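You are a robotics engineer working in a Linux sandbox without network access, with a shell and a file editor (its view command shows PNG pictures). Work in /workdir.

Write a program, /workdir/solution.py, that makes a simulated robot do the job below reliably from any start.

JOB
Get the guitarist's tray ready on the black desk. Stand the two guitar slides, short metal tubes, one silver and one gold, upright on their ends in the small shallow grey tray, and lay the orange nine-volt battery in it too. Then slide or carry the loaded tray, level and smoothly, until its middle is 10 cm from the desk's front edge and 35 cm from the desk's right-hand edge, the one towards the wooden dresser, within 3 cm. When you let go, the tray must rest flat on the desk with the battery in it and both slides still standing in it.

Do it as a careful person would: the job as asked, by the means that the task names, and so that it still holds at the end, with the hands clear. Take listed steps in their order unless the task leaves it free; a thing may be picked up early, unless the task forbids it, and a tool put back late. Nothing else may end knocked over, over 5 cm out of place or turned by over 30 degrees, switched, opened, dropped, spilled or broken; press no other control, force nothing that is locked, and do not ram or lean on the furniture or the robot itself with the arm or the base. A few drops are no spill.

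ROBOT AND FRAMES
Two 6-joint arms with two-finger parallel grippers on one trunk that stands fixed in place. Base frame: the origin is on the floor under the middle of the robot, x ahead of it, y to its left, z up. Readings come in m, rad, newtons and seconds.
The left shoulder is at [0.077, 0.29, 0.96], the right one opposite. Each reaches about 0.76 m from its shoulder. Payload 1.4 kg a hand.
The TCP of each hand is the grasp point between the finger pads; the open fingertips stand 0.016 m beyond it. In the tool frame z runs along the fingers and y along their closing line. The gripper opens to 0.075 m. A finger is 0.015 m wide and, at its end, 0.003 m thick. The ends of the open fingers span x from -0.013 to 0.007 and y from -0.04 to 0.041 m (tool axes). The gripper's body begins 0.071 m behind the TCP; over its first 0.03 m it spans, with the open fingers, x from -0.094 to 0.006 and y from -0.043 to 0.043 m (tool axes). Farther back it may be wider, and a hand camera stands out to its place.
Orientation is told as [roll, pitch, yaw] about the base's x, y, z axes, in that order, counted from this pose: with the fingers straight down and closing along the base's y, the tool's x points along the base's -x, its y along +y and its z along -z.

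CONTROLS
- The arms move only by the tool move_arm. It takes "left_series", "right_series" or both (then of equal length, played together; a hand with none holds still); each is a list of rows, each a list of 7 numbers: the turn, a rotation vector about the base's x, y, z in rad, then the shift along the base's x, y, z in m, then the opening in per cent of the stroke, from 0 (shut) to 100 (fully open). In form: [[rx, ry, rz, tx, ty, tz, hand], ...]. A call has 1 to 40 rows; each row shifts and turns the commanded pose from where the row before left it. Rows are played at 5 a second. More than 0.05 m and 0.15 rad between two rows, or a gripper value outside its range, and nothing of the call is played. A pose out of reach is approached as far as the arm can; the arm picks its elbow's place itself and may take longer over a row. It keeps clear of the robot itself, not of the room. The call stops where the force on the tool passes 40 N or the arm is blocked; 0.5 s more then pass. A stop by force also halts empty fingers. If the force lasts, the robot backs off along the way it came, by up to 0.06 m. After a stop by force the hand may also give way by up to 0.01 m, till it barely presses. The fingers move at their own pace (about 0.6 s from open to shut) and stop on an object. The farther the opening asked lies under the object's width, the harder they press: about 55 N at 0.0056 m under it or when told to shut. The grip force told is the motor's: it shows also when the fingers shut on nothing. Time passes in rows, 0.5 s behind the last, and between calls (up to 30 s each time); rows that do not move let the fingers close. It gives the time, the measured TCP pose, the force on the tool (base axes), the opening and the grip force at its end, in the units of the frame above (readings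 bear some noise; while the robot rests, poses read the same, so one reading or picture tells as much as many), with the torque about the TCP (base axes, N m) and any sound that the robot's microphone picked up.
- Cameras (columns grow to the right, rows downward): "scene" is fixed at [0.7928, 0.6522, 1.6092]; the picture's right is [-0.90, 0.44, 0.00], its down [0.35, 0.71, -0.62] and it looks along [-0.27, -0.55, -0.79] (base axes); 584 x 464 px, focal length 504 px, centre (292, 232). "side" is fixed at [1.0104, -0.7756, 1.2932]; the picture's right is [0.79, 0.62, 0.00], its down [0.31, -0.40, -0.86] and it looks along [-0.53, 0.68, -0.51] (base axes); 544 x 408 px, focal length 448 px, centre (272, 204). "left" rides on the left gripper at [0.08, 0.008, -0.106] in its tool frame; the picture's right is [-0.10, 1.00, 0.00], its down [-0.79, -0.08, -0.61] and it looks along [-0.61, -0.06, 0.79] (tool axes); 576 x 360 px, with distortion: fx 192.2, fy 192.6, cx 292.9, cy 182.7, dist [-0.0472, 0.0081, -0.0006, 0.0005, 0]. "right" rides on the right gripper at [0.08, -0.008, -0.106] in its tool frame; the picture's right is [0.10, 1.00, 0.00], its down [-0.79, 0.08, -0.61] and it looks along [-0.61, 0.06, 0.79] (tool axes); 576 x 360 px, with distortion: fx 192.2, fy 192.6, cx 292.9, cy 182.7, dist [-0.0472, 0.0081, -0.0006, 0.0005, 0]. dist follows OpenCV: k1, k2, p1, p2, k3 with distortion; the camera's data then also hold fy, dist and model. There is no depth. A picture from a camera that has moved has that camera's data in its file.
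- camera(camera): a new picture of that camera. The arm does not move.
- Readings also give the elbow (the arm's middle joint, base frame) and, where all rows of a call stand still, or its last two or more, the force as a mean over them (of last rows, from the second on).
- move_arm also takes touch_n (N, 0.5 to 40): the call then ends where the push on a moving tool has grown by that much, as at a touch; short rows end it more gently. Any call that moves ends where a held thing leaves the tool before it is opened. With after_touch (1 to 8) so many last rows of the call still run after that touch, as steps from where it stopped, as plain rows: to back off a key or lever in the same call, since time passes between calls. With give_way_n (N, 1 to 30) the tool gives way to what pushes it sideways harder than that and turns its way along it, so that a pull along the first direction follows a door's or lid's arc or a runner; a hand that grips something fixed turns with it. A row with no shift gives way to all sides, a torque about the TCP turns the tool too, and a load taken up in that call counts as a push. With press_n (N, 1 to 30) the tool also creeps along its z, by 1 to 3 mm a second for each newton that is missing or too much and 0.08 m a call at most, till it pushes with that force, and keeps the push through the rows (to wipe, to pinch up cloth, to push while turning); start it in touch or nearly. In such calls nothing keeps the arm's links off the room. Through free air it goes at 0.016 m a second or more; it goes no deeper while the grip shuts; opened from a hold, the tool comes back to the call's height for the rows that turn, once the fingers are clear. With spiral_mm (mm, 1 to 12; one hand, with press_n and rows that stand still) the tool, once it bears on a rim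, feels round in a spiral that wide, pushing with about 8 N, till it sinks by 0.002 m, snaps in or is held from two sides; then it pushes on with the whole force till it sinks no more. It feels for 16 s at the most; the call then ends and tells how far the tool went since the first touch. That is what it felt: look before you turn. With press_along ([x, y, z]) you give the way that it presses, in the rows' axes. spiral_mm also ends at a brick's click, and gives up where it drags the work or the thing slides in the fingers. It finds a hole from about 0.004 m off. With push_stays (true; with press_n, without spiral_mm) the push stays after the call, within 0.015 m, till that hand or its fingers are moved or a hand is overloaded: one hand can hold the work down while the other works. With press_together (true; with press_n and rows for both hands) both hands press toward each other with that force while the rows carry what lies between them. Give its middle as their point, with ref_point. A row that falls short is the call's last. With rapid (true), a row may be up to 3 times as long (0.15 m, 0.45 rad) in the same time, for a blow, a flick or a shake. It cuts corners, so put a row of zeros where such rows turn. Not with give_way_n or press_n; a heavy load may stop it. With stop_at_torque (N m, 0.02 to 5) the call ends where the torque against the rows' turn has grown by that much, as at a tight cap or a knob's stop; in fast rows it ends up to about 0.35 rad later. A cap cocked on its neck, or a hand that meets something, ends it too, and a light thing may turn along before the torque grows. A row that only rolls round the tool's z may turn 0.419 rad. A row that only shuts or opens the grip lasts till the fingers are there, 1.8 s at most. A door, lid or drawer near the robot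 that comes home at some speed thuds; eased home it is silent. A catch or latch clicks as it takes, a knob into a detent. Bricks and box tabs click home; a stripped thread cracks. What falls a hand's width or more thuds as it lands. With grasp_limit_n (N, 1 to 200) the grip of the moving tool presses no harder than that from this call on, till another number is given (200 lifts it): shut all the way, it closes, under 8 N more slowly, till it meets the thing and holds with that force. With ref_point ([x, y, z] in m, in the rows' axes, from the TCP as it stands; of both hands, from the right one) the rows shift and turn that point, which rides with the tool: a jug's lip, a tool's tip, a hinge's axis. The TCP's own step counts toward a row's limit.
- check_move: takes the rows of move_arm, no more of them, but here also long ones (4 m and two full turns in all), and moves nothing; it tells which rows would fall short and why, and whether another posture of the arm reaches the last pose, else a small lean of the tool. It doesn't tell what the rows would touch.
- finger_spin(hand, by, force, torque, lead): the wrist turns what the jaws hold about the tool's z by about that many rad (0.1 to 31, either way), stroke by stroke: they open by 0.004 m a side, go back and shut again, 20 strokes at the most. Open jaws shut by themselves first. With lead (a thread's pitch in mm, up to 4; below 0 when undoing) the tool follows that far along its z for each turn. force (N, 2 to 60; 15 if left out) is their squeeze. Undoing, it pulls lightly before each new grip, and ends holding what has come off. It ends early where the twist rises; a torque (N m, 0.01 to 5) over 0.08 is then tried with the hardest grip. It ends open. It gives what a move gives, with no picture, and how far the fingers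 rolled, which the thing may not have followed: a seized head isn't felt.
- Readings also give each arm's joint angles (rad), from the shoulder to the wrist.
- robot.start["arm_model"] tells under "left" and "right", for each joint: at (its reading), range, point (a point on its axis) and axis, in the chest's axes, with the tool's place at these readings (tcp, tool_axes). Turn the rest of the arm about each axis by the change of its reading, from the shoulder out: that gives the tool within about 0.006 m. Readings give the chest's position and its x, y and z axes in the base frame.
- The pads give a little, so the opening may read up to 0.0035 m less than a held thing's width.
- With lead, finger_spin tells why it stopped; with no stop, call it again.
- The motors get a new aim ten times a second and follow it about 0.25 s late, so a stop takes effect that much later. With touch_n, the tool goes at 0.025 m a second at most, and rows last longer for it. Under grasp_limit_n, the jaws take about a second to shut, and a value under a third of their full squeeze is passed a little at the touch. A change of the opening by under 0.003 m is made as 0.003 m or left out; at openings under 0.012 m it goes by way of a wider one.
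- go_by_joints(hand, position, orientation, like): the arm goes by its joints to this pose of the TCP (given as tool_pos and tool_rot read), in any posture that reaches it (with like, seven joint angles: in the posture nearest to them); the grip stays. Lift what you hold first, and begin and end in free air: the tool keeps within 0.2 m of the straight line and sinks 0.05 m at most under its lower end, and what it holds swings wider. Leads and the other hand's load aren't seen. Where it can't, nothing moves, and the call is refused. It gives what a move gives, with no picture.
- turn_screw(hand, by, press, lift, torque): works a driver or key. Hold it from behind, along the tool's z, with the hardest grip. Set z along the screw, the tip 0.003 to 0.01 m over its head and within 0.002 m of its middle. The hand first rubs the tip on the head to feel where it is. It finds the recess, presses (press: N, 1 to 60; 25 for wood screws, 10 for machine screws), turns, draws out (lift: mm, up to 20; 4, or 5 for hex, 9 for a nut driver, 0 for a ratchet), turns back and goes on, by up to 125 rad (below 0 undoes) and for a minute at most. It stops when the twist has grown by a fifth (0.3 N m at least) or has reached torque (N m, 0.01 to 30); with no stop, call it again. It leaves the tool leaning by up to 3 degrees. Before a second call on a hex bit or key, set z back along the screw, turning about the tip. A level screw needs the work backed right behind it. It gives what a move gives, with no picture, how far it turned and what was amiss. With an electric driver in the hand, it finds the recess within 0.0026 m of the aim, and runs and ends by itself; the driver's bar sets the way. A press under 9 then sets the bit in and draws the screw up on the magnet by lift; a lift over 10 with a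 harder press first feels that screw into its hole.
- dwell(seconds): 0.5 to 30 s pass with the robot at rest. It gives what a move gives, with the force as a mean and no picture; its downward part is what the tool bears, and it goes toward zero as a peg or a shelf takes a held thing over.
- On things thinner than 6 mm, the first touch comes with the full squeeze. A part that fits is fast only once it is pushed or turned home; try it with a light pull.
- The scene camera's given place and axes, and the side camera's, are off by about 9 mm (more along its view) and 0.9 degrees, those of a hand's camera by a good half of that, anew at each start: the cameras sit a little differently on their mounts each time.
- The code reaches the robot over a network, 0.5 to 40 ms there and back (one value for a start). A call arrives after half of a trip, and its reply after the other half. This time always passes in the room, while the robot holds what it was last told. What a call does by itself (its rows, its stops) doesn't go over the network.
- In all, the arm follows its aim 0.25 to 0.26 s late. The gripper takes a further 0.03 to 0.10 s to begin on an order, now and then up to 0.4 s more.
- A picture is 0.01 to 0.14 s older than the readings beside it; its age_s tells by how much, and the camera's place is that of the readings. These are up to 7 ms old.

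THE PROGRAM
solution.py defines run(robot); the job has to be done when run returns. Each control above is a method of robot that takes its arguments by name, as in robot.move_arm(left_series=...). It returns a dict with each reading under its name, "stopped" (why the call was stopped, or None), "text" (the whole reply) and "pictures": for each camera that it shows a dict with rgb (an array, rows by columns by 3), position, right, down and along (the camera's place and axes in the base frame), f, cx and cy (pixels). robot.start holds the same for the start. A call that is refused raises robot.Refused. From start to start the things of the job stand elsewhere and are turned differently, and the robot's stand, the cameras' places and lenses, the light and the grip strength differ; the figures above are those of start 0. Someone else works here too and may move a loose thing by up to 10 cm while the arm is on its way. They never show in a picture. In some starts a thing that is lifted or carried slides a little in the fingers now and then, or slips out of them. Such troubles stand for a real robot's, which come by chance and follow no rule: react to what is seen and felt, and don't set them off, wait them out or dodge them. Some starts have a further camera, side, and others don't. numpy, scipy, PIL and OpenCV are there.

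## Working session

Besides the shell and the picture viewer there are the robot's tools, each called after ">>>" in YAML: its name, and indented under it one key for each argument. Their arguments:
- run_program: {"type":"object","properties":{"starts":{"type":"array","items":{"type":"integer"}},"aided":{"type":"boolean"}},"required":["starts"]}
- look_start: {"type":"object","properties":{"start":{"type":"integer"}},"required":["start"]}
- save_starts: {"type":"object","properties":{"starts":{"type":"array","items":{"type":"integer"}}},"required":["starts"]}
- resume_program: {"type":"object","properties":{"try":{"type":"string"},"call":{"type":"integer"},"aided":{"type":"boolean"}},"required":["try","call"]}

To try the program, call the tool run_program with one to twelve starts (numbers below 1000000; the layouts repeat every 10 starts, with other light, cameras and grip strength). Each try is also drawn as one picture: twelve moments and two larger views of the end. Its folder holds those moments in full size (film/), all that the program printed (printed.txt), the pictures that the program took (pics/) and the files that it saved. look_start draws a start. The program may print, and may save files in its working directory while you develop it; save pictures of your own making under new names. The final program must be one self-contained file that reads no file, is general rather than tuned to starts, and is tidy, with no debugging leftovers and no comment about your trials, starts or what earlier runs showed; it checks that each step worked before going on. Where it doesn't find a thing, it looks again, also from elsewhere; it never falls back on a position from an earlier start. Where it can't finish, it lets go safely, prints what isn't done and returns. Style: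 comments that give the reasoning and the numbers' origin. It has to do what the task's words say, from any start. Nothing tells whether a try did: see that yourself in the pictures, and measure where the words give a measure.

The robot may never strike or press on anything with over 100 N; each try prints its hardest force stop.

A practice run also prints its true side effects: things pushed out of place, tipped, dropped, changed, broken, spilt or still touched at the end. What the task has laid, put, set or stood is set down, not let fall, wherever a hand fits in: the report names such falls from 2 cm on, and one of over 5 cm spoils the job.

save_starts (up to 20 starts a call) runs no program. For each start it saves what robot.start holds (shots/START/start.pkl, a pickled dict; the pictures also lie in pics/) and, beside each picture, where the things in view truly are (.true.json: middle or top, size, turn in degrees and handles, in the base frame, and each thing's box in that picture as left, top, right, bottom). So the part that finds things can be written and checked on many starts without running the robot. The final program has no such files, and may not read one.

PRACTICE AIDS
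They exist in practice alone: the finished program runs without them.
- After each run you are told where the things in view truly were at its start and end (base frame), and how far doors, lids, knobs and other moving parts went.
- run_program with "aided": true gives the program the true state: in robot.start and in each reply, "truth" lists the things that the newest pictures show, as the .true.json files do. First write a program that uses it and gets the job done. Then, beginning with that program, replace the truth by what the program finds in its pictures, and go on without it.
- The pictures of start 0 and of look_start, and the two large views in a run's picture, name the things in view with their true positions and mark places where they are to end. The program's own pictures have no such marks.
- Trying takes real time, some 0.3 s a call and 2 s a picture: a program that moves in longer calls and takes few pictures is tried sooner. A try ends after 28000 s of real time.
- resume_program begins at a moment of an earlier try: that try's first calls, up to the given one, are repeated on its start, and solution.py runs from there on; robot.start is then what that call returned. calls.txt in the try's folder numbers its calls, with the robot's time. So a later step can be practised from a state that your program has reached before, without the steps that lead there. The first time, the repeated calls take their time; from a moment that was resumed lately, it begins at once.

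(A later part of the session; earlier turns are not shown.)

>>> run_program:
  starts: [100,101,102,103,104,105,106,107,108,109]
  aided: true

```text
start 100: the program ran to its end; ended at 233 s after 170 calls; force stops 0; side effects: none; picture: runs/012_start100/film.png
truly, at the start (base frame, m): guitar slide middle [0.576, 0.049, 0.785], turned -177.0 degrees; cell tray middle [0.563, -0.114, 0.767], turned -90.0 degrees; guitar slide middle [0.558, 0.172, 0.785], turned -59.0 degrees; nine volt battery middle [0.559, 0.114, 0.768], turned 97.0 degrees; desk top top [0.545, -0.015, 0.76], turned -90.0 degrees; acoustic guitar low e tuning peg middle [0.31, -0.494, 1.045], turned to 0.0 degrees (shut -720.0, open 720.0); acoustic guitar a string tuning peg middle [0.319, -0.499, 1.084], turned to 0.0 degrees (shut -720.0, open 720.0); acoustic guitar d string tuning peg middle [0.329, -0.503, 1.124], turned to 0.0 degrees (shut -720.0, open 720.0); click fader middle [0.705, -0.091, 0.802], slid to -0.0 (shut 0.0, open 0.1); fader controller play button middle [0.711, -0.189, 0.798], slid to -0.0 (shut 0.0, open 0.002); fader controller rewind button middle [0.718, -0.156, 0.799], slid to -0.0 (shut 0.0, open 0.002)
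truly, at the end (base frame, m): guitar slide middle [0.578, -0.265, 0.789], turned -177.0 degrees; cell tray middle [0.558, -0.234, 0.767], turned -90.0 degrees; guitar slide middle [0.548, -0.256, 0.789], turned -83.0 degrees; nine volt battery middle [0.562, -0.213, 0.772], turned 151.0 degrees; desk top top [0.545, -0.015, 0.76], turned -90.0 degrees; acoustic guitar low e tuning peg middle [0.31, -0.494, 1.045], turned to 0.0 degrees (shut -720.0, open 720.0); acoustic guitar a string tuning peg middle [0.319, -0.499, 1.084], turned to 0.0 degrees (shut -720.0, open 720.0); acoustic guitar d string tuning peg middle [0.329, -0.503, 1.124], turned to 0.0 degrees (shut -720.0, open 720.0); acoustic guitar b string tuning peg middle [0.275, -0.603, 1.084], turned to -0.0 degrees (shut -720.0, open 720.0); acoustic guitar g string tuning peg middle [0.285, -0.608, 1.123], turned to -0.0 degrees (shut -720.0, open 720.0); fader controller play button middle [0.711, -0.189, 0.798], slid to -0.0 (shut 0.0, open 0.002); fader controller record button middle [0.722, -0.221, 0.799], slid to -0.0 (shut 0.0, open 0.002); fader controller rewind button middle [0.718, -0.156, 0.799], slid to -0.0 (shut 0.0, open 0.002); click fader middle [0.705, -0.091, 0.802], slid to -0.0 (shut 0.0, open 0.1)
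truly, parts that move: acoustic guitar low e tuning peg turns from -720 (shut) to 720 (open) degrees: 0 at the start, 0 to 0 on the way, 0 at the end; acoustic guitar a string tuning peg turns from -720 (shut) to 720 (open) degrees: 0 at the start, 0 to 0 on the way, 0 at the end; acoustic guitar d string tuning peg turns from -720 (shut) to 720 (open) degrees: 0 at the start, 0 to 0 on the way, 0 at the end; click fader slides from 0 (shut) to 100 (open) mm: -0 at the start, -0 to -0 on the way, -0 at the end; fader controller play button slides from 0 (shut) to 2 (open) mm: -0 at the start, -0 to -0 on the way, -0 at the end; fader controller rewind button slides from 0 (shut) to 2 (open) mm: -0 at the start, -0 to -0 on the way, -0 at the end; acoustic guitar b string tuning peg turns from -720 (shut) to 720 (open) degrees: -0 at the start, -0 to -0 on the way, -0 at the end; acoustic guitar g string tuning peg turns from -720 (shut) to 720 (open) degrees: -0 at the start, -0 to -0 on the way, -0 at the end
Done: the loaded tray stands 0.5 cm from its place.
cpu 28.9

start 101: the program ran to its end; ended at 311 s after 199 calls; force stops 0; side effects: none; picture: runs/012_start101/film.png
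truly, at the start (base frame, m): guitar slide middle [0.507, 0.071, 0.785], turned 50.0 degrees; cell tray middle [0.518, -0.138, 0.767], turned -90.0 degrees; guitar slide middle [0.503, 0.128, 0.785], turned -109.0 degrees; nine volt battery middle [0.5, 0.299, 0.768], turned -145.0 degrees; desk top top [0.495, -0.065, 0.76], turned -90.0 degrees; click fader middle [0.655, -0.141, 0.802], slid to -0.0 (shut 0.0, open 0.1); fader controller rewind button middle [0.668, -0.206, 0.799], slid to -0.0 (shut 0.0, open 0.002); fader controller play button middle [0.661, -0.239, 0.798], slid to -0.0 (shut 0.0, open 0.002); acoustic guitar low e tuning peg middle [0.26, -0.544, 1.045], turned to 0.0 degrees (shut -720.0, open 720.0); fader controller new button middle [0.69, 0.037, 0.802], slid to -0.0 (shut 0.0, open 0.002); bass fader middle [0.698, -0.066, 0.807], slid to 0.045 (shut 0.0, open 0.1); desk pull-out board middle [0.64, -0.05, 0.717], slid to 0.0 (shut 0.0, open 0.26); fader controller record button middle [0.672, -0.271, 0.799], slid to -0.0 (shut 0.0, open 0.002); acoustic guitar a string tuning peg middle [0.269, -0.549, 1.084], turned to 0.0 degrees (shut -720.0, open 720.0); keys fader middle [0.702, -0.041, 0.807], slid to 0.05 (shut 0.0, open 0.1); echo fader middle [0.714, -0.114, 0.808], slid to 0.06 (shut 0.0, open 0.1)
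truly, at the end (base frame, m): guitar slide middle [0.522, -0.315, 0.789], turned 52.0 degrees; cell tray middle [0.507, -0.278, 0.767], turned -89.0 degrees; guitar slide middle [0.491, -0.3, 0.789], turned -133.0 degrees; nine volt battery middle [0.508, -0.258, 0.772], turned 137.0 degrees; desk top top [0.495, -0.065, 0.76], turned -90.0 degrees; acoustic guitar low e tuning peg middle [0.26, -0.544, 1.045], turned to 0.0 degrees (shut -720.0, open 720.0); acoustic guitar a string tuning peg middle [0.269, -0.549, 1.084], turned to 0.0 degrees (shut -720.0, open 720.0); acoustic guitar d string tuning peg middle [0.279, -0.553, 1.124], turned to 0.0 degrees (shut -720.0, open 720.0); fader controller play button middle [0.661, -0.239, 0.798], slid to -0.0 (shut 0.0, open 0.002); fader controller record button middle [0.672, -0.271, 0.799], slid to -0.0 (shut 0.0, open 0.002); fader controller rewind button middle [0.668, -0.206, 0.799], slid to -0.0 (shut 0.0, open 0.002); click fader middle [0.655, -0.141, 0.802], slid to -0.0 (shut 0.0, open 0.1); acoustic guitar high e tuning peg middle [0.216, -0.649, 1.044], turned to -0.0 degrees (shut -720.0, open 720.0); fader controller marker button middle [0.708, -0.262, 0.803], slid to -0.0 (shut 0.0, open 0.002); acoustic guitar b string tuning peg middle [0.225, -0.653, 1.084], turned to -0.0 degrees (shut -720.0, open 720.0); fader controller stop button middle [0.707, -0.225, 0.803], slid to -0.0 (shut 0.0, open 0.002)
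truly, parts that move: click fader slides from 0 (shut) to 100 (open) mm: -0 at the start, -0 to -0 on the way, -0 at the end; fader controller rewind button slides from 0 (shut) to 2 (open) mm: -0 at the start, -0 to -0 on the way, -0 at the end; fader controller play button slides from 0 (shut) to 2 (open) mm: -0 at the start, -0 to -0 on the way, -0 at the end; acoustic guitar low e tuning peg turns from -720 (shut) to 720 (open) degrees: 0 at the start, 0 to 0 on the way, 0 at the end; fader controller new button slides from 0 (shut) to 2 (open) mm: -0 at the start, -0 to -0 on the way, -0 at the end; bass fader slides from 0 (shut) to 100 (open) mm: 45 at the start, 45 to 45 on the way, 45 at the end; desk pull-out board slides from 0 (shut) to 260 (open) mm: 0 at the start, 0 to 0 on the way, 0 at the end; fader controller record button slides from 0 (shut) to 2 (open) mm: -0 at the start, -0 to -0 on the way, -0 at the end
the tray is no longer where it was
Done: the loaded tray stands 0.4 cm from its place.
cpu 43.5

start 102: the program ran to its end; ended at 239 s after 157 calls; force stops 0; side effects: none; picture: runs/012_start102/film.png
truly, at the start (base frame, m): guitar slide middle [0.507, 0.05, 0.785], turned 29.0 degrees; cell tray middle [0.513, -0.18, 0.767], turned -90.0 degrees; guitar slide middle [0.498, 0.122, 0.785], turned 100.0 degrees; nine volt battery middle [0.473, 0.306, 0.768], turned 99.0 degrees; desk top top [0.495, -0.065, 0.76], turned -90.0 degrees; acoustic guitar low e tuning peg middle [0.26, -0.544, 1.045], turned to 0.0 degrees (shut -720.0, open 720.0)
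truly, at the end (base frame, m): guitar slide middle [0.524, -0.322, 0.789], turned 40.0 degrees; cell tray middle [0.509, -0.284, 0.767], turned -89.0 degrees; guitar slide middle [0.498, -0.308, 0.789], turned 35.0 degrees; nine volt battery middle [0.509, -0.266, 0.772], turned 139.0 degrees; desk top top [0.495, -0.065, 0.76], turned -90.0 degrees; acoustic guitar low e tuning peg middle [0.26, -0.544, 1.045], turned to 0.0 degrees (shut -720.0, open 720.0); acoustic guitar a string tuning peg middle [0.269, -0.549, 1.084], turned to 0.0 degrees (shut -720.0, open 720.0); acoustic guitar d string tuning peg middle [0.279, -0.553, 1.124], turned to 0.0 degrees (shut -720.0, open 720.0); fader controller play button middle [0.661, -0.239, 0.798], slid to -0.0 (shut 0.0, open 0.002); fader controller record button middle [0.672, -0.271, 0.799], slid to -0.0 (shut 0.0, open 0.002); fader controller rewind button middle [0.668, -0.206, 0.799], slid to -0.0 (shut 0.0, open 0.002); click fader middle [0.655, -0.141, 0.802], slid to -0.0 (shut 0.0, open 0.1); acoustic guitar high e tuning peg middle [0.216, -0.649, 1.044], turned to -0.0 degrees (shut -720.0, open 720.0); fader controller marker button middle [0.708, -0.262, 0.803], slid to -0.0 (shut 0.0, open 0.002); fader controller stop button middle [0.707, -0.225, 0.803], slid to -0.0 (shut 0.0, open 0.002); acoustic guitar b string tuning peg middle [0.225, -0.653, 1.084], turned to -0.0 degrees (shut -720.0, open 720.0)
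truly, parts that move: acoustic guitar low e tuning peg turns from -720 (shut) to 720 (open) degrees: 0 at the start, 0 to 0 on the way, 0 at the end; acoustic guitar a string tuning peg turns from -720 (shut) to 720 (open) degrees: 0 at the start, 0 to 0 on the way, 0 at the end; acoustic guitar d string tuning peg turns from -720 (shut) to 720 (open) degrees: 0 at the start, 0 to 0 on the way, 0 at the end; fader controller play button slides from 0 (shut) to 2 (open) mm: -0 at the start, -0 to -0 on the way, -0 at the end; fader controller record button slides from 0 (shut) to 2 (open) mm: -0 at the start, -0 to -0 on the way, -0 at the end; fader controller rewind button slides from 0 (shut) to 2 (open) mm: -0 at the start, -0 to -0 on the way, -0 at the end; click fader slides from 0 (shut) to 100 (open) mm: -0 at the start, -0 to -0 on the way, -0 at the end; acoustic guitar high e tuning peg turns from -720 (shut) to 720 (open) degrees: -0 at the start, -0 to -0 on the way, -0 at the end
Done: the loaded tray stands 0.3 cm from its place.
cpu 28.5

start 103: the program ran to its end; ended at 252 s after 176 calls; force stops 0; side effects: none; picture: runs/012_start103/film.png
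truly, at the start (base frame, m): guitar slide middle [0.555, 0.094, 0.785], turned -159.0 degrees; cell tray middle [0.555, -0.005, 0.767], turned -90.0 degrees; guitar slide middle [0.56, 0.214, 0.785], turned -104.0 degrees; nine volt battery middle [0.541, 0.277, 0.768], turned -146.0 degrees; desk top top [0.545, -0.015, 0.76], turned -90.0 degrees
truly, at the end (base frame, m): guitar slide middle [0.57, -0.266, 0.789], turned -170.0 degrees; cell tray middle [0.553, -0.229, 0.767], turned -90.0 degrees; guitar slide middle [0.541, -0.249, 0.789], turned -116.0 degrees; nine volt battery middle [0.553, -0.205, 0.772], turned 156.0 degrees; desk top top [0.545, -0.015, 0.76], turned -90.0 degrees; fader controller play button middle [0.711, -0.189, 0.798], slid to -0.0 (shut 0.0, open 0.002); fader controller record button middle [0.722, -0.221, 0.799], slid to -0.0 (shut 0.0, open 0.002); fader controller rewind button middle [0.718, -0.156, 0.799], slid to -0.0 (shut 0.0, open 0.002); click fader middle [0.705, -0.09, 0.802], slid to -0.0 (shut 0.0, open 0.1)
truly, parts that move: fader controller play button slides from 0 (shut) to 2 (open) mm: -0 at the start, -0 to -0 on the way, -0 at the end; fader controller record button slides from 0 (shut) to 2 (open) mm: -0 at the start, -0 to -0 on the way, -0 at the end; fader controller rewind button slides from 0 (shut) to 2 (open) mm: -0 at the start, -0 to -0 on the way, -0 at the end; click fader slides from 0 (shut) to 100 (open) mm: -0 at the start, -0 to -0 on the way, -0 at the end; fader controller new button slides from 0 (shut) to 2 (open) mm: -0 at the start, -0 to -0 on the way, -0 at the end; desk pull-out board slides from 0 (shut) to 260 (open) mm: 0 at the start, 0 to 0 on the way, 0 at the end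; fader controller loop button slides from 0 (shut) to 2 (open) mm: -0 at the start, -0 to -0 on the way, -0 at the end; keys fader slides from 0 (shut) to 100 (open) mm: 50 at the start, 50 to 50 on the way, 50 at the end
Done: the loaded tray stands 0.9 cm from its place.
cpu 30.5

start 104: the program ran to its end; ended at 209 s after 137 calls; force stops 0; side effects: none; picture: runs/012_start104/film.png
truly, at the start (base frame, m): guitar slide middle [0.505, 0.093, 0.785], turned -93.0 degrees; cell tray middle [0.508, -0.004, 0.767], turned -90.0 degrees; guitar slide middle [0.503, 0.16, 0.785], turned -131.0 degrees; nine volt battery middle [0.487, 0.214, 0.768], turned -6.0 degrees; desk top top [0.495, -0.015, 0.76], turned -90.0 degrees; click fader middle [0.655, -0.091, 0.802], slid to -0.0 (shut 0.0, open 0.1); fader controller rewind button middle [0.668, -0.156, 0.799], slid to -0.0 (shut 0.0, open 0.002); fader controller play button middle [0.661, -0.189, 0.798], slid to -0.0 (shut 0.0, open 0.002)
truly, at the end (base frame, m): guitar slide middle [0.516, -0.264, 0.789], turned -118.0 degrees; cell tray middle [0.504, -0.226, 0.767], turned -92.0 degrees; guitar slide middle [0.491, -0.248, 0.789], turned -143.0 degrees; nine volt battery middle [0.504, -0.199, 0.772], turned -14.0 degrees; desk top top [0.495, -0.015, 0.76], turned -90.0 degrees; acoustic guitar low e tuning peg middle [0.26, -0.494, 1.045], turned to 0.0 degrees (shut -720.0, open 720.0); fader controller play button middle [0.661, -0.189, 0.798], slid to -0.0 (shut 0.0, open 0.002); fader controller record button middle [0.672, -0.221, 0.799], slid to -0.0 (shut 0.0, open 0.002); fader controller rewind button middle [0.668, -0.156, 0.799], slid to -0.0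 (shut 0.0, open 0.002); click fader middle [0.655, -0.091, 0.802], slid to -0.0 (shut 0.0, open 0.1); fader controller marker button middle [0.708, -0.212, 0.803], slid to -0.0 (shut 0.0, open 0.002); fader controller stop button middle [0.707, -0.175, 0.803], slid to -0.0 (shut 0.0, open 0.002); fader controller new button middle [0.69, 0.087, 0.802], slid to -0.0 (shut 0.0, open 0.002); computer mouse middle [0.695, -0.432, 0.777], turned -82.0 degrees; laptop space bar middle [0.74, 0.386, 0.799], slid to -0.0 (shut 0.0, open 0.002)
truly, parts that move: click fader slides from 0 (shut) to 100 (open) mm: -0 at the start, -0 to -0 on the way, -0 at the end; fader controller rewind button slides from 0 (shut) to 2 (open) mm: -0 at the start, -0 to -0 on the way, -0 at the end; fader controller play button slides from 0 (shut) to 2 (open) mm: -0 at the start, -0 to -0 on the way, -0 at the end; fader controller record button slides from 0 (shut) to 2 (open) mm: -0 at the start, -0 to -0 on the way, -0 at the end; fader controller marker button slides from 0 (shut) to 2 (open) mm: -0 at the start, -0 to -0 on the way, -0 at the end; fader controller stop button slides from 0 (shut) to 2 (open) mm: -0 at the start, -0 to -0 on the way, -0 at the end; fader controller new button slides from 0 (shut) to 2 (open) mm: -0 at the start, -0 to -0 on the way, -0 at the end; fader controller loop button slides from 0 (shut) to 2 (open) mm: -0 at the start, -0 to -0 on the way, -0 at the end
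Done: the loaded tray stands 0.9 cm from its place.
cpu 30.9

start 105: the program ran to its end; ended at 249 s after 172 calls; force stops 0; side effects: none; picture: runs/012_start105/film.png
truly, at the start (base frame, m): guitar slide middle [0.511, -0.009, 0.785], turned 51.0 degrees; cell tray middle [0.495, -0.135, 0.767], turned -90.0 degrees; guitar slide middle [0.512, 0.099, 0.785], turned 37.0 degrees; nine volt battery middle [0.501, 0.213, 0.768], turned -19.0 degrees; desk top top [0.495, -0.115, 0.76], turned -90.0 degrees; click fader middle [0.655, -0.191, 0.802], slid to -0.0 (shut 0.0, open 0.1); fader controller rewind button middle [0.668, -0.256, 0.799], slid to -0.0 (shut 0.0, open 0.002); desk pull-out board middle [0.64, -0.1, 0.717], slid to 0.0 (shut 0.0, open 0.26); fader controller play button middle [0.661, -0.289, 0.798], slid to -0.0 (shut 0.0, open 0.002); bass fader middle [0.698, -0.116, 0.807], slid to 0.045 (shut 0.0, open 0.1); keys fader middle [0.702, -0.091, 0.807], slid to 0.05 (shut 0.0, open 0.1); fader controller new button middle [0.69, -0.013, 0.802], slid to -0.0 (shut 0.0, open 0.002); echo fader middle [0.714, -0.164, 0.808], slid to 0.06 (shut 0.0, open 0.1); fader controller record button middle [0.672, -0.321, 0.799], slid to -0.0 (shut 0.0, open 0.002)
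truly, at the end (base frame, m): guitar slide middle [0.523, -0.368, 0.789], turned 70.0 degrees; cell tray middle [0.509, -0.331, 0.767], turned -88.0 degrees; guitar slide middle [0.496, -0.356, 0.789], turned 20.0 degrees; nine volt battery middle [0.512, -0.311, 0.772], turned -40.0 degrees; desk top top [0.495, -0.115, 0.76], turned -90.0 degrees; acoustic guitar low e tuning peg middle [0.26, -0.594, 1.045], turned to 0.0 degrees (shut -720.0, open 720.0); acoustic guitar a string tuning peg middle [0.269, -0.599, 1.084], turned to 0.0 degrees (shut -720.0, open 720.0); acoustic guitar d string tuning peg middle [0.279, -0.603, 1.124], turned to 0.0 degrees (shut -720.0, open 720.0); fader controller play button middle [0.661, -0.289, 0.798], slid to -0.0 (shut 0.0, open 0.002); click fader middle [0.655, -0.191, 0.802], slid to -0.0 (shut 0.0, open 0.1); fader controller rewind button middle [0.668, -0.256, 0.799], slid to -0.0 (shut 0.0, open 0.002); fader controller record button middle [0.672, -0.321, 0.799], slid to -0.0 (shut 0.0, open 0.002); fader controller stop button middle [0.707, -0.275, 0.803], slid to -0.0 (shut 0.0, open 0.002); fader controller marker button middle [0.708, -0.312, 0.803], slid to -0.0 (shut 0.0, open 0.002); echo fader middle [0.714, -0.164, 0.808], slid to 0.06 (shut 0.0, open 0.1); master fader middle [0.728, -0.213, 0.809], slid to 0.072 (shut 0.0, open 0.1)
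truly, parts that move: click fader slides from 0 (shut) to 100 (open) mm: -0 at the start, -0 to -0 on the way, -0 at the end; fader controller rewind button slides from 0 (shut) to 2 (open) mm: -0 at the start, -0 to -0 on the way, -0 at the end; desk pull-out board slides from 0 (shut) to 260 (open) mm: 0 at the start, 0 to 0 on the way, 0 at the end; fader controller play button slides from 0 (shut) to 2 (open) mm: -0 at the start, -0 to -0 on the way, -0 at the end; bass fader slides from 0 (shut) to 100 (open) mm: 45 at the start, 45 to 45 on the way, 45 at the end; keys fader slides from 0 (shut) to 100 (open) mm: 50 at the start, 50 to 50 on the way, 50 at the end; fader controller new button slides from 0 (shut) to 2 (open) mm: -0 at the start, -0 to -0 on the way, -0 at the end; echo fader slides from 0 (shut) to 100 (open) mm: 60 at the start, 60 to 60 on the way, 60 at the end
the battery has moved
Done: the loaded tray stands 0.6 cm from its place.
cpu 33.1

start 106: the program ran to its end; ended at 348 s after 246 calls; force stops 0; side effects: guitar slide tipped; picture: runs/012_start106/film.png
truly, at the start (base frame, m): guitar slide middle [0.521, 0.082, 0.785], turned -55.0 degrees; cell tray middle [0.511, -0.131, 0.767], turned -90.0 degrees; guitar slide middle [0.506, 0.157, 0.785], turned 15.0 degrees; nine volt battery middle [0.443, 0.262, 0.768], turned -54.0 degrees; desk top top [0.495, -0.015, 0.76], turned -90.0 degrees; click fader middle [0.655, -0.091, 0.802], slid to -0.0 (shut 0.0, open 0.1); fader controller rewind button middle [0.668, -0.156, 0.799], slid to -0.0 (shut 0.0, open 0.002); fader controller play button middle [0.661, -0.189, 0.798], slid to -0.0 (shut 0.0, open 0.002); acoustic guitar low e tuning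 peg middle [0.26, -0.494, 1.045], turned to 0.0 degrees (shut -720.0, open 720.0); fader controller record button middle [0.672, -0.221, 0.799], slid to -0.0 (shut 0.0, open 0.002); acoustic guitar a string tuning peg middle [0.269, -0.499, 1.084], turned to 0.0 degrees (shut -720.0, open 720.0); desk pull-out board middle [0.64, 0.0, 0.717], slid to 0.0 (shut 0.0, open 0.26); bass fader middle [0.698, -0.016, 0.807], slid to 0.045 (shut 0.0, open 0.1); acoustic guitar d string tuning peg middle [0.279, -0.503, 1.124], turned to 0.0 degrees (shut -720.0, open 720.0); fader controller stop button middle [0.707, -0.175, 0.803], slid to -0.0 (shut 0.0, open 0.002); echo fader middle [0.714, -0.064, 0.808], slid to 0.06 (shut 0.0, open 0.1)
truly, at the end (base frame, m): guitar slide middle [0.499, -0.117, 0.776], turned 69.0 degrees; cell tray middle [0.509, -0.144, 0.767], turned -83.0 degrees; guitar slide middle [0.503, -0.163, 0.789], turned 2.0 degrees; nine volt battery middle [0.54, -0.151, 0.781], turned -55.0 degrees; desk top top [0.495, -0.015, 0.76], turned -90.0 degrees; acoustic guitar low e tuning peg middle [0.26, -0.494, 1.045], turned to 0.0 degrees (shut -720.0, open 720.0); acoustic guitar a string tuning peg middle [0.269, -0.499, 1.084], turned to 0.0 degrees (shut -720.0, open 720.0); acoustic guitar d string tuning peg middle [0.279, -0.503, 1.124], turned to 0.0 degrees (shut -720.0, open 720.0); acoustic guitar high e tuning peg middle [0.216, -0.599, 1.044], turned to -0.0 degrees (shut -720.0, open 720.0); fader controller play button middle [0.661, -0.189, 0.798], slid to -0.0 (shut 0.0, open 0.002); fader controller record button middle [0.672, -0.221, 0.799], slid to -0.0 (shut 0.0, open 0.002); fader controller rewind button middle [0.668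, -0.156, 0.799], slid to -0.0 (shut 0.0, open 0.002); click fader middle [0.655, -0.091, 0.802], slid to -0.0 (shut 0.0, open 0.1); fader controller marker button middle [0.708, -0.212, 0.803], slid to -0.0 (shut 0.0, open 0.002); fader controller stop button middle [0.707, -0.175, 0.803], slid to -0.0 (shut 0.0, open 0.002); computer mouse middle [0.695, -0.432, 0.777], turned -82.0 degrees
truly, parts that move: click fader slides from 0 (shut) to 100 (open) mm: -0 at the start, -0 to -0 on the way, -0 at the end; fader controller rewind button slides from 0 (shut) to 2 (open) mm: -0 at the start, -0 to -0 on the way, -0 at the end; fader controller play button slides from 0 (shut) to 2 (open) mm: -0 at the start, -0 to -0 on the way, -0 at the end; acoustic guitar low e tuning peg turns from -720 (shut) to 720 (open) degrees: 0 at the start, 0 to 0 on the way, 0 at the end; fader controller record button slides from 0 (shut) to 2 (open) mm: -0 at the start, -0 to -0 on the way, -0 at the end; acoustic guitar a string tuning peg turns from -720 (shut) to 720 (open) degrees: 0 at the start, 0 to 0 on the way, 0 at the end; desk pull-out board slides from 0 (shut) to 260 (open) mm: 0 at the start, 0 to 0 on the way, 0 at the end; bass fader slides from 0 (shut) to 100 (open) mm: 45 at the start, 45 to 45 on the way, 45 at the end
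the slide has moved
the hand does not settle
the hand does not settle
row 1 steps farther than a row can; nothing moved
row 1 steps farther than a row can; nothing moved
row 1 steps farther than a row can; nothing moved
row 1 steps farther than a row can; nothing moved
row 1 steps farther than a row can; nothing moved
Not done: a slide is not seen in the tray; a battery is not seen in the tray; the tray is not at its place.
cpu 35.9

start 107: the program ran to its end; ended at 232 s after 154 calls; force stops 0; side effects: none; picture: runs/012_start107/film.png
truly, at the start (base frame, m): guitar slide middle [0.502, -0.003, 0.785], turned 123.0 degrees; cell tray middle [0.5, -0.184, 0.767], turned -90.0 degrees; guitar slide middle [0.495, 0.075, 0.785], turned -71.0 degrees; nine volt battery middle [0.436, 0.31, 0.768], turned 112.0 degrees; desk top top [0.495, -0.065, 0.76], turned -90.0 degrees; click fader middle [0.655, -0.141, 0.802], slid to -0.0 (shut 0.0, open 0.1); fader controller rewind button middle [0.668, -0.206, 0.799], slid to -0.0 (shut 0.0, open 0.002); fader controller play button middle [0.661, -0.239, 0.798], slid to -0.0 (shut 0.0, open 0.002); desk pull-out board middle [0.64, -0.05, 0.717], slid to 0.0 (shut 0.0, open 0.26); acoustic guitar low e tuning peg middle [0.26, -0.544, 1.045], turned to 0.0 degrees (shut -720.0, open 720.0); fader controller record button middle [0.672, -0.271, 0.799], slid to -0.0 (shut 0.0, open 0.002); bass fader middle [0.698, -0.066, 0.807], slid to 0.045 (shut 0.0, open 0.1); keys fader middle [0.702, -0.041, 0.807], slid to 0.05 (shut 0.0, open 0.1); echo fader middle [0.714, -0.114, 0.808], slid to 0.06 (shut 0.0, open 0.1); acoustic guitar a string tuning peg middle [0.269, -0.549, 1.084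], turned to 0.0 degrees (shut -720.0, open 720.0); fader controller stop button middle [0.707, -0.225, 0.803], slid to -0.0 (shut 0.0, open 0.002)
truly, at the end (base frame, m): guitar slide middle [0.518, -0.311, 0.789], turned 141.0 degrees; cell tray middle [0.508, -0.277, 0.767], turned -90.0 degrees; guitar slide middle [0.497, -0.297, 0.789], turned -142.0 degrees; nine volt battery middle [0.507, -0.258, 0.772], turned 135.0 degrees; desk top top [0.495, -0.065, 0.76], turned -90.0 degrees; acoustic guitar low e tuning peg middle [0.26, -0.544, 1.045], turned to 0.0 degrees (shut -720.0, open 720.0); acoustic guitar a string tuning peg middle [0.269, -0.549, 1.084], turned to 0.0 degrees (shut -720.0, open 720.0); acoustic guitar d string tuning peg middle [0.279, -0.553, 1.124], turned to 0.0 degrees (shut -720.0, open 720.0); fader controller play button middle [0.661, -0.239, 0.798], slid to -0.0 (shut 0.0, open 0.002); fader controller record button middle [0.672, -0.271, 0.799], slid to -0.0 (shut 0.0, open 0.002); fader controller rewind button middle [0.668, -0.206, 0.799], slid to -0.0 (shut 0.0, open 0.002); click fader middle [0.655, -0.141, 0.802], slid to -0.0 (shut 0.0, open 0.1); fader controller marker button middle [0.708, -0.262, 0.803], slid to -0.0 (shut 0.0, open 0.002); fader controller stop button middle [0.707, -0.225, 0.803], slid to -0.0 (shut 0.0, open 0.002); master fader middle [0.728, -0.163, 0.809], slid to 0.072 (shut 0.0, open 0.1); laptop space bar middle [0.74, 0.336, 0.799], slid to -0.0 (shut 0.0, open 0.002)
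truly, parts that move: click fader slides from 0 (shut) to 100 (open) mm: -0 at the start, -0 to -0 on the way, -0 at the end; fader controller rewind button slides from 0 (shut) to 2 (open) mm: -0 at the start, -0 to -0 on the way, -0 at the end; fader controller play button slides from 0 (shut) to 2 (open) mm: -0 at the start, -0 to -0 on the way, -0 at the end; desk pull-out board slides from 0 (shut) to 260 (open) mm: 0 at the start, 0 to 0 on the way, 0 at the end; acoustic guitar low e tuning peg turns from -720 (shut) to 720 (open) degrees: 0 at the start, 0 to 0 on the way, 0 at the end; fader controller record button slides from 0 (shut) to 2 (open) mm: -0 at the start, -0 to -0 on the way, -0 at the end; bass fader slides from 0 (shut) to 100 (open) mm: 45 at the start, 45 to 45 on the way, 45 at the end; keys fader slides from 0 (shut) to 100 (open) mm: 50 at the start, 50 to 50 on the way, 50 at the end
the slide has slid in the fingers
the slide has moved
Done: the loaded tray stands 0.8 cm from its place.
cpu 28.9

start 108: the program ran to its end; ended at 221 s after 146 calls; force stops 0; side effects: none; picture: runs/012_start108/film.png
truly, at the start (base frame, m): guitar slide middle [0.514, -0.003, 0.785], turned 102.0 degrees; cell tray middle [0.525, -0.183, 0.767], turned -90.0 degrees; guitar slide middle [0.508, 0.09, 0.785], turned 30.0 degrees; nine volt battery middle [0.444, 0.239, 0.768], turned -24.0 degrees; desk top top [0.495, -0.115, 0.76], turned -90.0 degrees; click fader middle [0.655, -0.191, 0.802], slid to -0.0 (shut 0.0, open 0.1); fader controller rewind button middle [0.668, -0.256, 0.799], slid to -0.0 (shut 0.0, open 0.002); fader controller play button middle [0.661, -0.289, 0.798], slid to -0.0 (shut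 0.0, open 0.002); fader controller record button middle [0.672, -0.321, 0.799], slid to -0.0 (shut 0.0, open 0.002); bass fader middle [0.698, -0.116, 0.807], slid to 0.045 (shut 0.0, open 0.1); desk pull-out board middle [0.64, -0.1, 0.717], slid to 0.0 (shut 0.0, open 0.26); acoustic guitar low e tuning peg middle [0.26, -0.594, 1.045], turned to 0.0 degrees (shut -720.0, open 720.0); fader controller stop button middle [0.707, -0.275, 0.803], slid to -0.0 (shut 0.0, open 0.002); echo fader middle [0.714, -0.164, 0.808], slid to 0.06 (shut 0.0, open 0.1); keys fader middle [0.702, -0.091, 0.807], slid to 0.05 (shut 0.0, open 0.1); fader controller marker button middle [0.708, -0.312, 0.803], slid to -0.0 (shut 0.0, open 0.002)
truly, at the end (base frame, m): guitar slide middle [0.522, -0.373, 0.789], turned 115.0 degrees; cell tray middle [0.509, -0.336, 0.767], turned -90.0 degrees; guitar slide middle [0.498, -0.354, 0.789], turned -44.0 degrees; nine volt battery middle [0.512, -0.313, 0.772], turned -23.0 degrees; desk top top [0.495, -0.115, 0.76], turned -90.0 degrees; acoustic guitar low e tuning peg middle [0.26, -0.594, 1.045], turned to 0.0 degrees (shut -720.0, open 720.0); acoustic guitar a string tuning peg middle [0.269, -0.599, 1.084], turned to 0.0 degrees (shut -720.0, open 720.0); acoustic guitar d string tuning peg middle [0.279, -0.603, 1.124], turned to 0.0 degrees (shut -720.0, open 720.0); fader controller play button middle [0.661, -0.289, 0.798], slid to -0.0 (shut 0.0, open 0.002); click fader middle [0.655, -0.191, 0.802], slid to -0.0 (shut 0.0, open 0.1); fader controller rewind button middle [0.668, -0.256, 0.799], slid to -0.0 (shut 0.0, open 0.002); fader controller record button middle [0.672, -0.321, 0.799], slid to -0.0 (shut 0.0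, open 0.002); fader controller stop button middle [0.707, -0.275, 0.803], slid to -0.0 (shut 0.0, open 0.002); fader controller marker button middle [0.708, -0.312, 0.803], slid to -0.0 (shut 0.0, open 0.002); echo fader middle [0.714, -0.164, 0.808], slid to 0.06 (shut 0.0, open 0.1); master fader middle [0.728, -0.213, 0.809], slid to 0.072 (shut 0.0, open 0.1)
truly, parts that move: click fader slides from 0 (shut) to 100 (open) mm: -0 at the start, -0 to -0 on the way, -0 at the end; fader controller rewind button slides from 0 (shut) to 2 (open) mm: -0 at the start, -0 to -0 on the way, -0 at the end; fader controller play button slides from 0 (shut) to 2 (open) mm: -0 at the start, -0 to -0 on the way, -0 at the end; fader controller record button slides from 0 (shut) to 2 (open) mm: -0 at the start, -0 to -0 on the way, -0 at the end; bass fader slides from 0 (shut) to 100 (open) mm: 45 at the start, 45 to 45 on the way, 45 at the end; desk pull-out board slides from 0 (shut) to 260 (open) mm: 0 at the start, 0 to 0 on the way, 0 at the end; acoustic guitar low e tuning peg turns from -720 (shut) to 720 (open) degrees: 0 at the start, 0 to 0 on the way, 0 at the end; fader controller stop button slides from 0 (shut) to 2 (open) mm: -0 at the start, -0 to -0 on the way, -0 at the end
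Done: the loaded tray stands 0.5 cm from its place.
cpu 28.0

start 109: the program ran to its end; ended at 322 s after 221 calls; force stops 0; side effects: none; picture: runs/012_start109/film.png
truly, at the start (base frame, m): guitar slide middle [0.5, 0.053, 0.785], turned 64.0 degrees; cell tray middle [0.516, -0.131, 0.767], turned -90.0 degrees; guitar slide middle [0.505, 0.144, 0.785], turned 75.0 degrees; nine volt battery middle [0.47, 0.252, 0.768], turned 49.0 degrees; desk top top [0.495, -0.015, 0.76], turned -90.0 degrees; acoustic guitar low e tuning peg middle [0.26, -0.494, 1.045], turned to 0.0 degrees (shut -720.0, open 720.0); acoustic guitar a string tuning peg middle [0.269, -0.499, 1.084], turned to 0.0 degrees (shut -720.0, open 720.0); acoustic guitar d string tuning peg middle [0.279, -0.503, 1.124], turned to 0.0 degrees (shut -720.0, open 720.0); click fader middle [0.655, -0.091, 0.802], slid to -0.0 (shut 0.0, open 0.1)
truly, at the end (base frame, m): guitar slide middle [0.522, -0.267, 0.789], turned 78.0 degrees; cell tray middle [0.508, -0.227, 0.767], turned -88.0 degrees; guitar slide middle [0.495, -0.25, 0.789], turned 61.0 degrees; nine volt battery middle [0.515, -0.195, 0.772], turned 10.0 degrees; desk top top [0.495, -0.015, 0.76], turned -90.0 degrees; acoustic guitar low e tuning peg middle [0.26, -0.494, 1.045], turned to 0.0 degrees (shut -720.0, open 720.0); acoustic guitar a string tuning peg middle [0.269, -0.499, 1.084], turned to 0.0 degrees (shut -720.0, open 720.0); acoustic guitar d string tuning peg middle [0.279, -0.503, 1.124], turned to 0.0 degrees (shut -720.0, open 720.0); acoustic guitar high e tuning peg middle [0.216, -0.599, 1.044], turned to -0.0 degrees (shut -720.0, open 720.0); acoustic guitar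 b string tuning peg middle [0.225, -0.603, 1.084], turned to -0.0 degrees (shut -720.0, open 720.0); acoustic guitar g string tuning peg middle [0.235, -0.608, 1.123], turned to -0.0 degrees (shut -720.0, open 720.0); fader controller play button middle [0.661, -0.189, 0.798], slid to -0.0 (shut 0.0, open 0.002); fader controller record button middle [0.672, -0.221, 0.799], slid to -0.0 (shut 0.0, open 0.002); fader controller rewind button middle [0.668, -0.156, 0.799], slid to -0.0 (shut 0.0, open 0.002); click fader middle [0.655, -0.091, 0.802], slid to -0.0 (shut 0.0, open 0.1); fader controller marker button middle [0.708, -0.212, 0.803], slid to -0.0 (shut 0.0, open 0.002)
truly, parts that move: acoustic guitar low e tuning peg turns from -720 (shut) to 720 (open) degrees: 0 at the start, 0 to 0 on the way, 0 at the end; acoustic guitar a string tuning peg turns from -720 (shut) to 720 (open) degrees: 0 at the start, 0 to 0 on the way, 0 at the end; acoustic guitar d string tuning peg turns from -720 (shut) to 720 (open) degrees: 0 at the start, 0 to 0 on the way, 0 at the end; click fader slides from 0 (shut) to 100 (open) mm: -0 at the start, -0 to -0 on the way, -0 at the end; acoustic guitar high e tuning peg turns from -720 (shut) to 720 (open) degrees: -0 at the start, -0 to -0 on the way, -0 at the end; acoustic guitar b string tuning peg turns from -720 (shut) to 720 (open) degrees: -0 at the start, -0 to -0 on the way, -0 at the end; fader controller play button slides from 0 (shut) to 2 (open) mm: -0 at the start, -0 to -0 on the way, -0 at the end; fader controller record button slides from 0 (shut) to 2 (open) mm: -0 at the start, -0 to -0 on the way, -0 at the end
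the slide has slid in the fingers
the slide has slid in the fingers
the left arm was stopped: stopped in row 21 (left hand): the held thing left the tool; the commanded pose is now the measured one
Done: the loaded tray stands 0.6 cm from its place.
cpu 34.6
```

```bash
cd /workdir && python3 ev.py 012 | cut -c1-900; grep -v '\] see' runs/012_start106/dev.txt | cut -c1-150 | sed -n '8,200p'
```

```text
012_start100 170 
012_start101 199 [123 193s] > the tray is no longer where it was
012_start102 157 
012_start103 176 
012_start104 137 
012_start105 172 111 moved battery [-24. -85.   0.] tilt 0; [112 165s] > the battery has moved
012_start106 241 59 held r slide dz 4 tilt 7 z 0.808 w 24.2; 61 held r slide dz 1 tilt 8 z 0.791 w 24.2; 62 held r slide dz -1 tilt 8 z 0.791 w 24.2; 63 held r slide dz 0 tilt 9 z 0.791 w 24.2; 64 held r slide dz 0 tilt 9 z 0.791 w 24.2; 87 moved r slide [  2. -10.   0.] tilt 1; 89 moved r slide [ 2. -5.  0.] tilt 1; 91 moved r slide [ 1. -4.  0.] tilt 0; 91 moved ll tray [ 3. -3.  0.] tilt 0; 97 moved r slide [ 5. -4.  0.] tilt 0; 97 moved ll tray [ 4. -4.  0.] tilt 0; 104 moved r slide [ 3. -3.  0.] tilt 0; 104 moved ll tray [ 3. -3.  0.] tilt 0; 206 moved r slide [ 3. -3.  0.] tilt 1; 213 moved r slide [ 0. -4.  0.] tilt 2; 216 moved ll tray [ 2. -4.  0.] tilt 0; 218 moved r slide [ 1. -4.  0.] tilt 0; 233 moved r slide [12. -8.  3.] tilt 24; 234 moved r slide [-35.  23. -16.] tilt 90; 234 moved ll tray [-14.   1.   0.] tilt 0; 234 moved r slide [-14.   0.   0.] tilt 0; [86 134s] > th
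012_start107 154 [42 77s] > the slide has slid in the fingers; [113 178s] > the slide has moved
012_start108 146 112 held battery dz -7 tilt 0 z 0.792 w 25.3
012_start109 221 76 held r slide dz -26 tilt 10 z 0.787 w 23.4; 78 held r slide dz -1 tilt 10 z 0.788 w 23.4; 79 held r slide dz -0 tilt 10 z 0.794 w 23.4; 81 held r slide dz -0 tilt 10 z 0.805 w 23.4; 83 held r slide dz 4 tilt 16 z 0.806 w 23.4; 84 held r slide dz 1 tilt 17 z 0.81 w 23.4; 86 held r slide dz -0 tilt 14 z 0.787 w 23.4; 87 held r slide dz -1 tilt 14 z 0.789 w 23.4; 88 held r slide dz 1 tilt 15 z 0.787 w 23.4; 89 held r slide dz 0 tilt 15 z 0.787 w 23.4; 150 STOP stopped in row 21 (left hand): the held thing left the tool; the comma; 150 held battery dz -28 tilt 0 z 0.768 w 0.0; 151 held battery dz -43 tilt 0 z 0.768 w 0.0; 152 held battery dz -57 tilt 0 z 0.768 w 0.0; [77 125s] > the slide has slid in the fingers; [80 127s] > the slide has slid in the fingers; [150 226s] > the left arm was stopped: stopped in row 21 (left hand): the held thing left the tool; the commanded 
[34 45s] transfer slide direct 4.9 pick 6.7 put 7.3 right
[38 73s] close_in 5.8
[42 76s] close_in 1.9
[44 78s] close_in 4.1
[46 79s] close_in 0.5
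[47 81s] grip slide(522 82 780|42) err(1 -0 -5) tilt 1 width 24.2
[47 81s] put 7.5 [-39. -12.]
[50 83s] held 1.17 0.59 [-1.7 -1.4 -0.9] 0.0
[52 88s] held 0.92 0.59 [-0.3 -0.6  0.1] 0.0
[54 90s] held 0.84 0.58 [ 0.2  0.3 -0. ] 0.0
[56 93s] held 0.80 0.50 [-1.9 -1.8  1.6] 7.0
[60 97s] held 0.65 0.50 [ 1.4  1.1 -0.5] 2.0
[60 97s] close_in 1.4
[62 100s] lower [ 0.8 -0.1  1.4]
[64 102s] lowered [-2.2 -0.8 -1. ]
[69 108s] transfer slide direct 4.5 pick 7.4 put 7.0 right
[73 119s] close_in 3.6
[75 120s] close_in 2.4
[77 122s] close_in 3.2
[80 124s] close_in 2.6
[81 125s] grip slide(508 158 781|-18) err(2 0 -4) tilt 0 width 24.2
[81 125s] put 7.5 [-21.  12.]
[83 127s] held 1.61 0.45 [-2.8  0.8  1.3] 0.0
[86 134s] held 1.18 0.46 [ 0.5 -0.1 -0.3] 0.0
[86 134s] find slide(595 -277 783|0) err(63 -115 -6) tilt 0 True 0.88 1
[86 134s] PRINT the slide has moved
[86 134s] put 4.9 [-33.  -6.]
[90 140s] held 1.02 0.46 [-0.   0.3  0.1] 0.0
[90 140s] find slide(595 -277 783|0) err(59 -100 -6) tilt 1 False 0.80 1
[95 144s] held 0.91 0.47 [0.1 0.5 0. ] 0.0
[95 144s] find slide?(595 -277 783|0) err(57 -94 -6) tilt 0 False 0.80 1
[95 144s] close_in 15.8
[100 149s] held 0.89 0.48 [ 0.1 -0.6 -0.1] 0.0
[100 149s] find slide?(595 -277 783|0) err(52 -91 -6) tilt 0 False 0.80 1
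[100 149s] close_in 5.1
[105 153s] held 0.71 0.46 [-2.1  3.7  1.9] 2.0
[105 153s] find slide?(595 -277 783|0) err(50 -89 -6) tilt 0 False 0.80 1
[105 153s] close_in 9.5
[110 158s] held 0.93 0.53 [ 0.5 -1.3 -0.6] 0.0
[110 158s] find slide?(595 -277 783|0) err(50 -89 -6) tilt 0 False 0.80 1
[110 158s] close_in 12.2
[115 164s] held 0.97 0.54 [ 1.  -1.8 -1.2] 0.0
[115 164s] find slide?(595 -277 783|0) err(50 -89 -6) tilt 0 False 0.80 1
[115 164s] close_in 12.7
[120 169s] held 0.87 0.53 [ 0.3 -0.2 -0.1] 0.0
[120 169s] find slide?(595 -277 783|0) err(50 -89 -6) tilt 0 False 0.80 1
[120 169s] close_in 9.3
[120 169s] PRINT the hand does not settle
[120 169s] put 1.4 [-15.   9.]
[124 172s] held 0.86 0.54 [-0.  -0.1 -0. ] 0.0
[124 172s] find slide?(595 -277 783|0) err(50 -89 -6) tilt 0 False 0.80 1
[127 174s] held 0.87 0.53 [0.1 0.1 0. ] 0.0
[127 174s] find slide?(595 -277 783|0) err(50 -89 -6) tilt 0 False 0.80 1
[127 174s] close_in 2.0
[130 178s] lower [ 1.  -0.8  2.3]
[132 181s] lowered [-2.2  2.3  0.2]
[137 187s] find slide(550 -189 785|0) err(5 -1 -4) tilt 0 True 1.13 1
[137 187s] transfer slide direct 1.1 pick 5.8 put 1.1 right
[142 200s] close_in 9.2
[145 202s] close_in 2.4
[147 204s] close_in 1.6
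[148 205s] grip slide(543 -187 786|-0) err(-2 0 -3) tilt 0 width 23.9
[148 205s] put 1.8 [15. -0.]
[150 207s] held 1.26 0.49 [-0.  -0.2  0.3] 0.0
[152 213s] held 1.38 0.42 [ 0.8  0.6 -0.6] 0.0
[154 219s] held 1.22 0.37 [ 0.2  0.4 -0.3] 0.0
[156 221s] held 1.24 0.38 [-0.1 -0.1  0.1] 0.0
[156 221s] close_in 1.8
[159 224s] lower [-1.5 -0.6 -0.3]
[161 227s] lowered [-0.3  0.1  0.9]
[166 232s] transfer battery direct -2.3 pick 7.4 put -0.6 right
[170 246s] close_in 9.9
[173 248s] close_in 1.2
[176 251s] close_in 2.5
[179 252s] close_in 1.7
[180 254s] grip battery(444 261 764|126) err(1 -1 -5) tilt 0 width 25.4
[180 254s] put 0.3 [24.  6.]
[182 256s] held 1.64 0.43 [-1.2  1.3 -0.9] 0.0
[184 257s] held 1.76 0.43 [-0.1  0.2  0.1] 0.0
[187 268s] held 1.36 0.43 [-1.   1.7  1. ] 0.0
[189 270s] held 1.30 0.43 [ 0.7 -1.6 -0.5] 0.0
[194 276s] held 1.11 0.39 [ 1.5 -3.  -1.1] 0.0
[199 283s] held 0.83 0.34 [-1.2  1.3  3.2] 0.0
[199 283s] close_in 37.6
[204 290s] held 1.21 0.36 [-0.5  3.   1.1] 1.0
[204 290s] close_in 38.9
[209 298s] held 1.12 0.39 [-0.9  0.7  1. ] 1.0
[209 298s] close_in 41.0
[214 306s] held 0.99 0.39 [0.6 0.2 0.8] 1.0
[214 306s] close_in 43.2
[219 314s] held 0.97 0.34 [-0.2  0.   0.2] 0.0
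[219 314s] close_in 43.7
[224 322s] held 0.98 0.34 [-0.2  0.1  0.3] 0.0
[224 322s] close_in 44.5
[224 322s] PRINT the hand does not settle
[224 322s] put -1000.0 [-42. -18.]
[224 322s] PRINT row 1 steps farther than a row can; nothing moved
[226 323s] held 1.03 0.34 [ 0.3 -0.2 -0.3] 0.0
[226 323s] PRINT row 1 steps farther than a row can; nothing moved
[228 324s] held 0.98 0.34 [ 0.3 -0.4 -0. ] 0.0
[228 324s] PRINT row 1 steps farther than a row can; nothing moved
[230 326s] held 0.95 0.34 [-0.6  0.6  0.3] 0.0
[230 326s] PRINT row 1 steps farther than a row can; nothing moved
[232 327s] held 0.99 0.34 [ 0.4 -0.  -0.2] 0.0
[232 327s] PRINT row 1 steps farther than a row can; nothing moved
[235 337s] lower [-10.5  10.  -18.7]
[240 342s] find slide(514 -136 785|74) err(15 -19 9) tilt 90 False 0.80 1
[240 342s] find battery(556 -173 764|122) err(16 -22 -17) tilt 24 True 0.87 1
[241 348s] PRINT Not done: a slide is not seen in the tray; a battery is not seen in the tray; the tray is not at its place.
[241 348s] PRINT cpu 35.9
```

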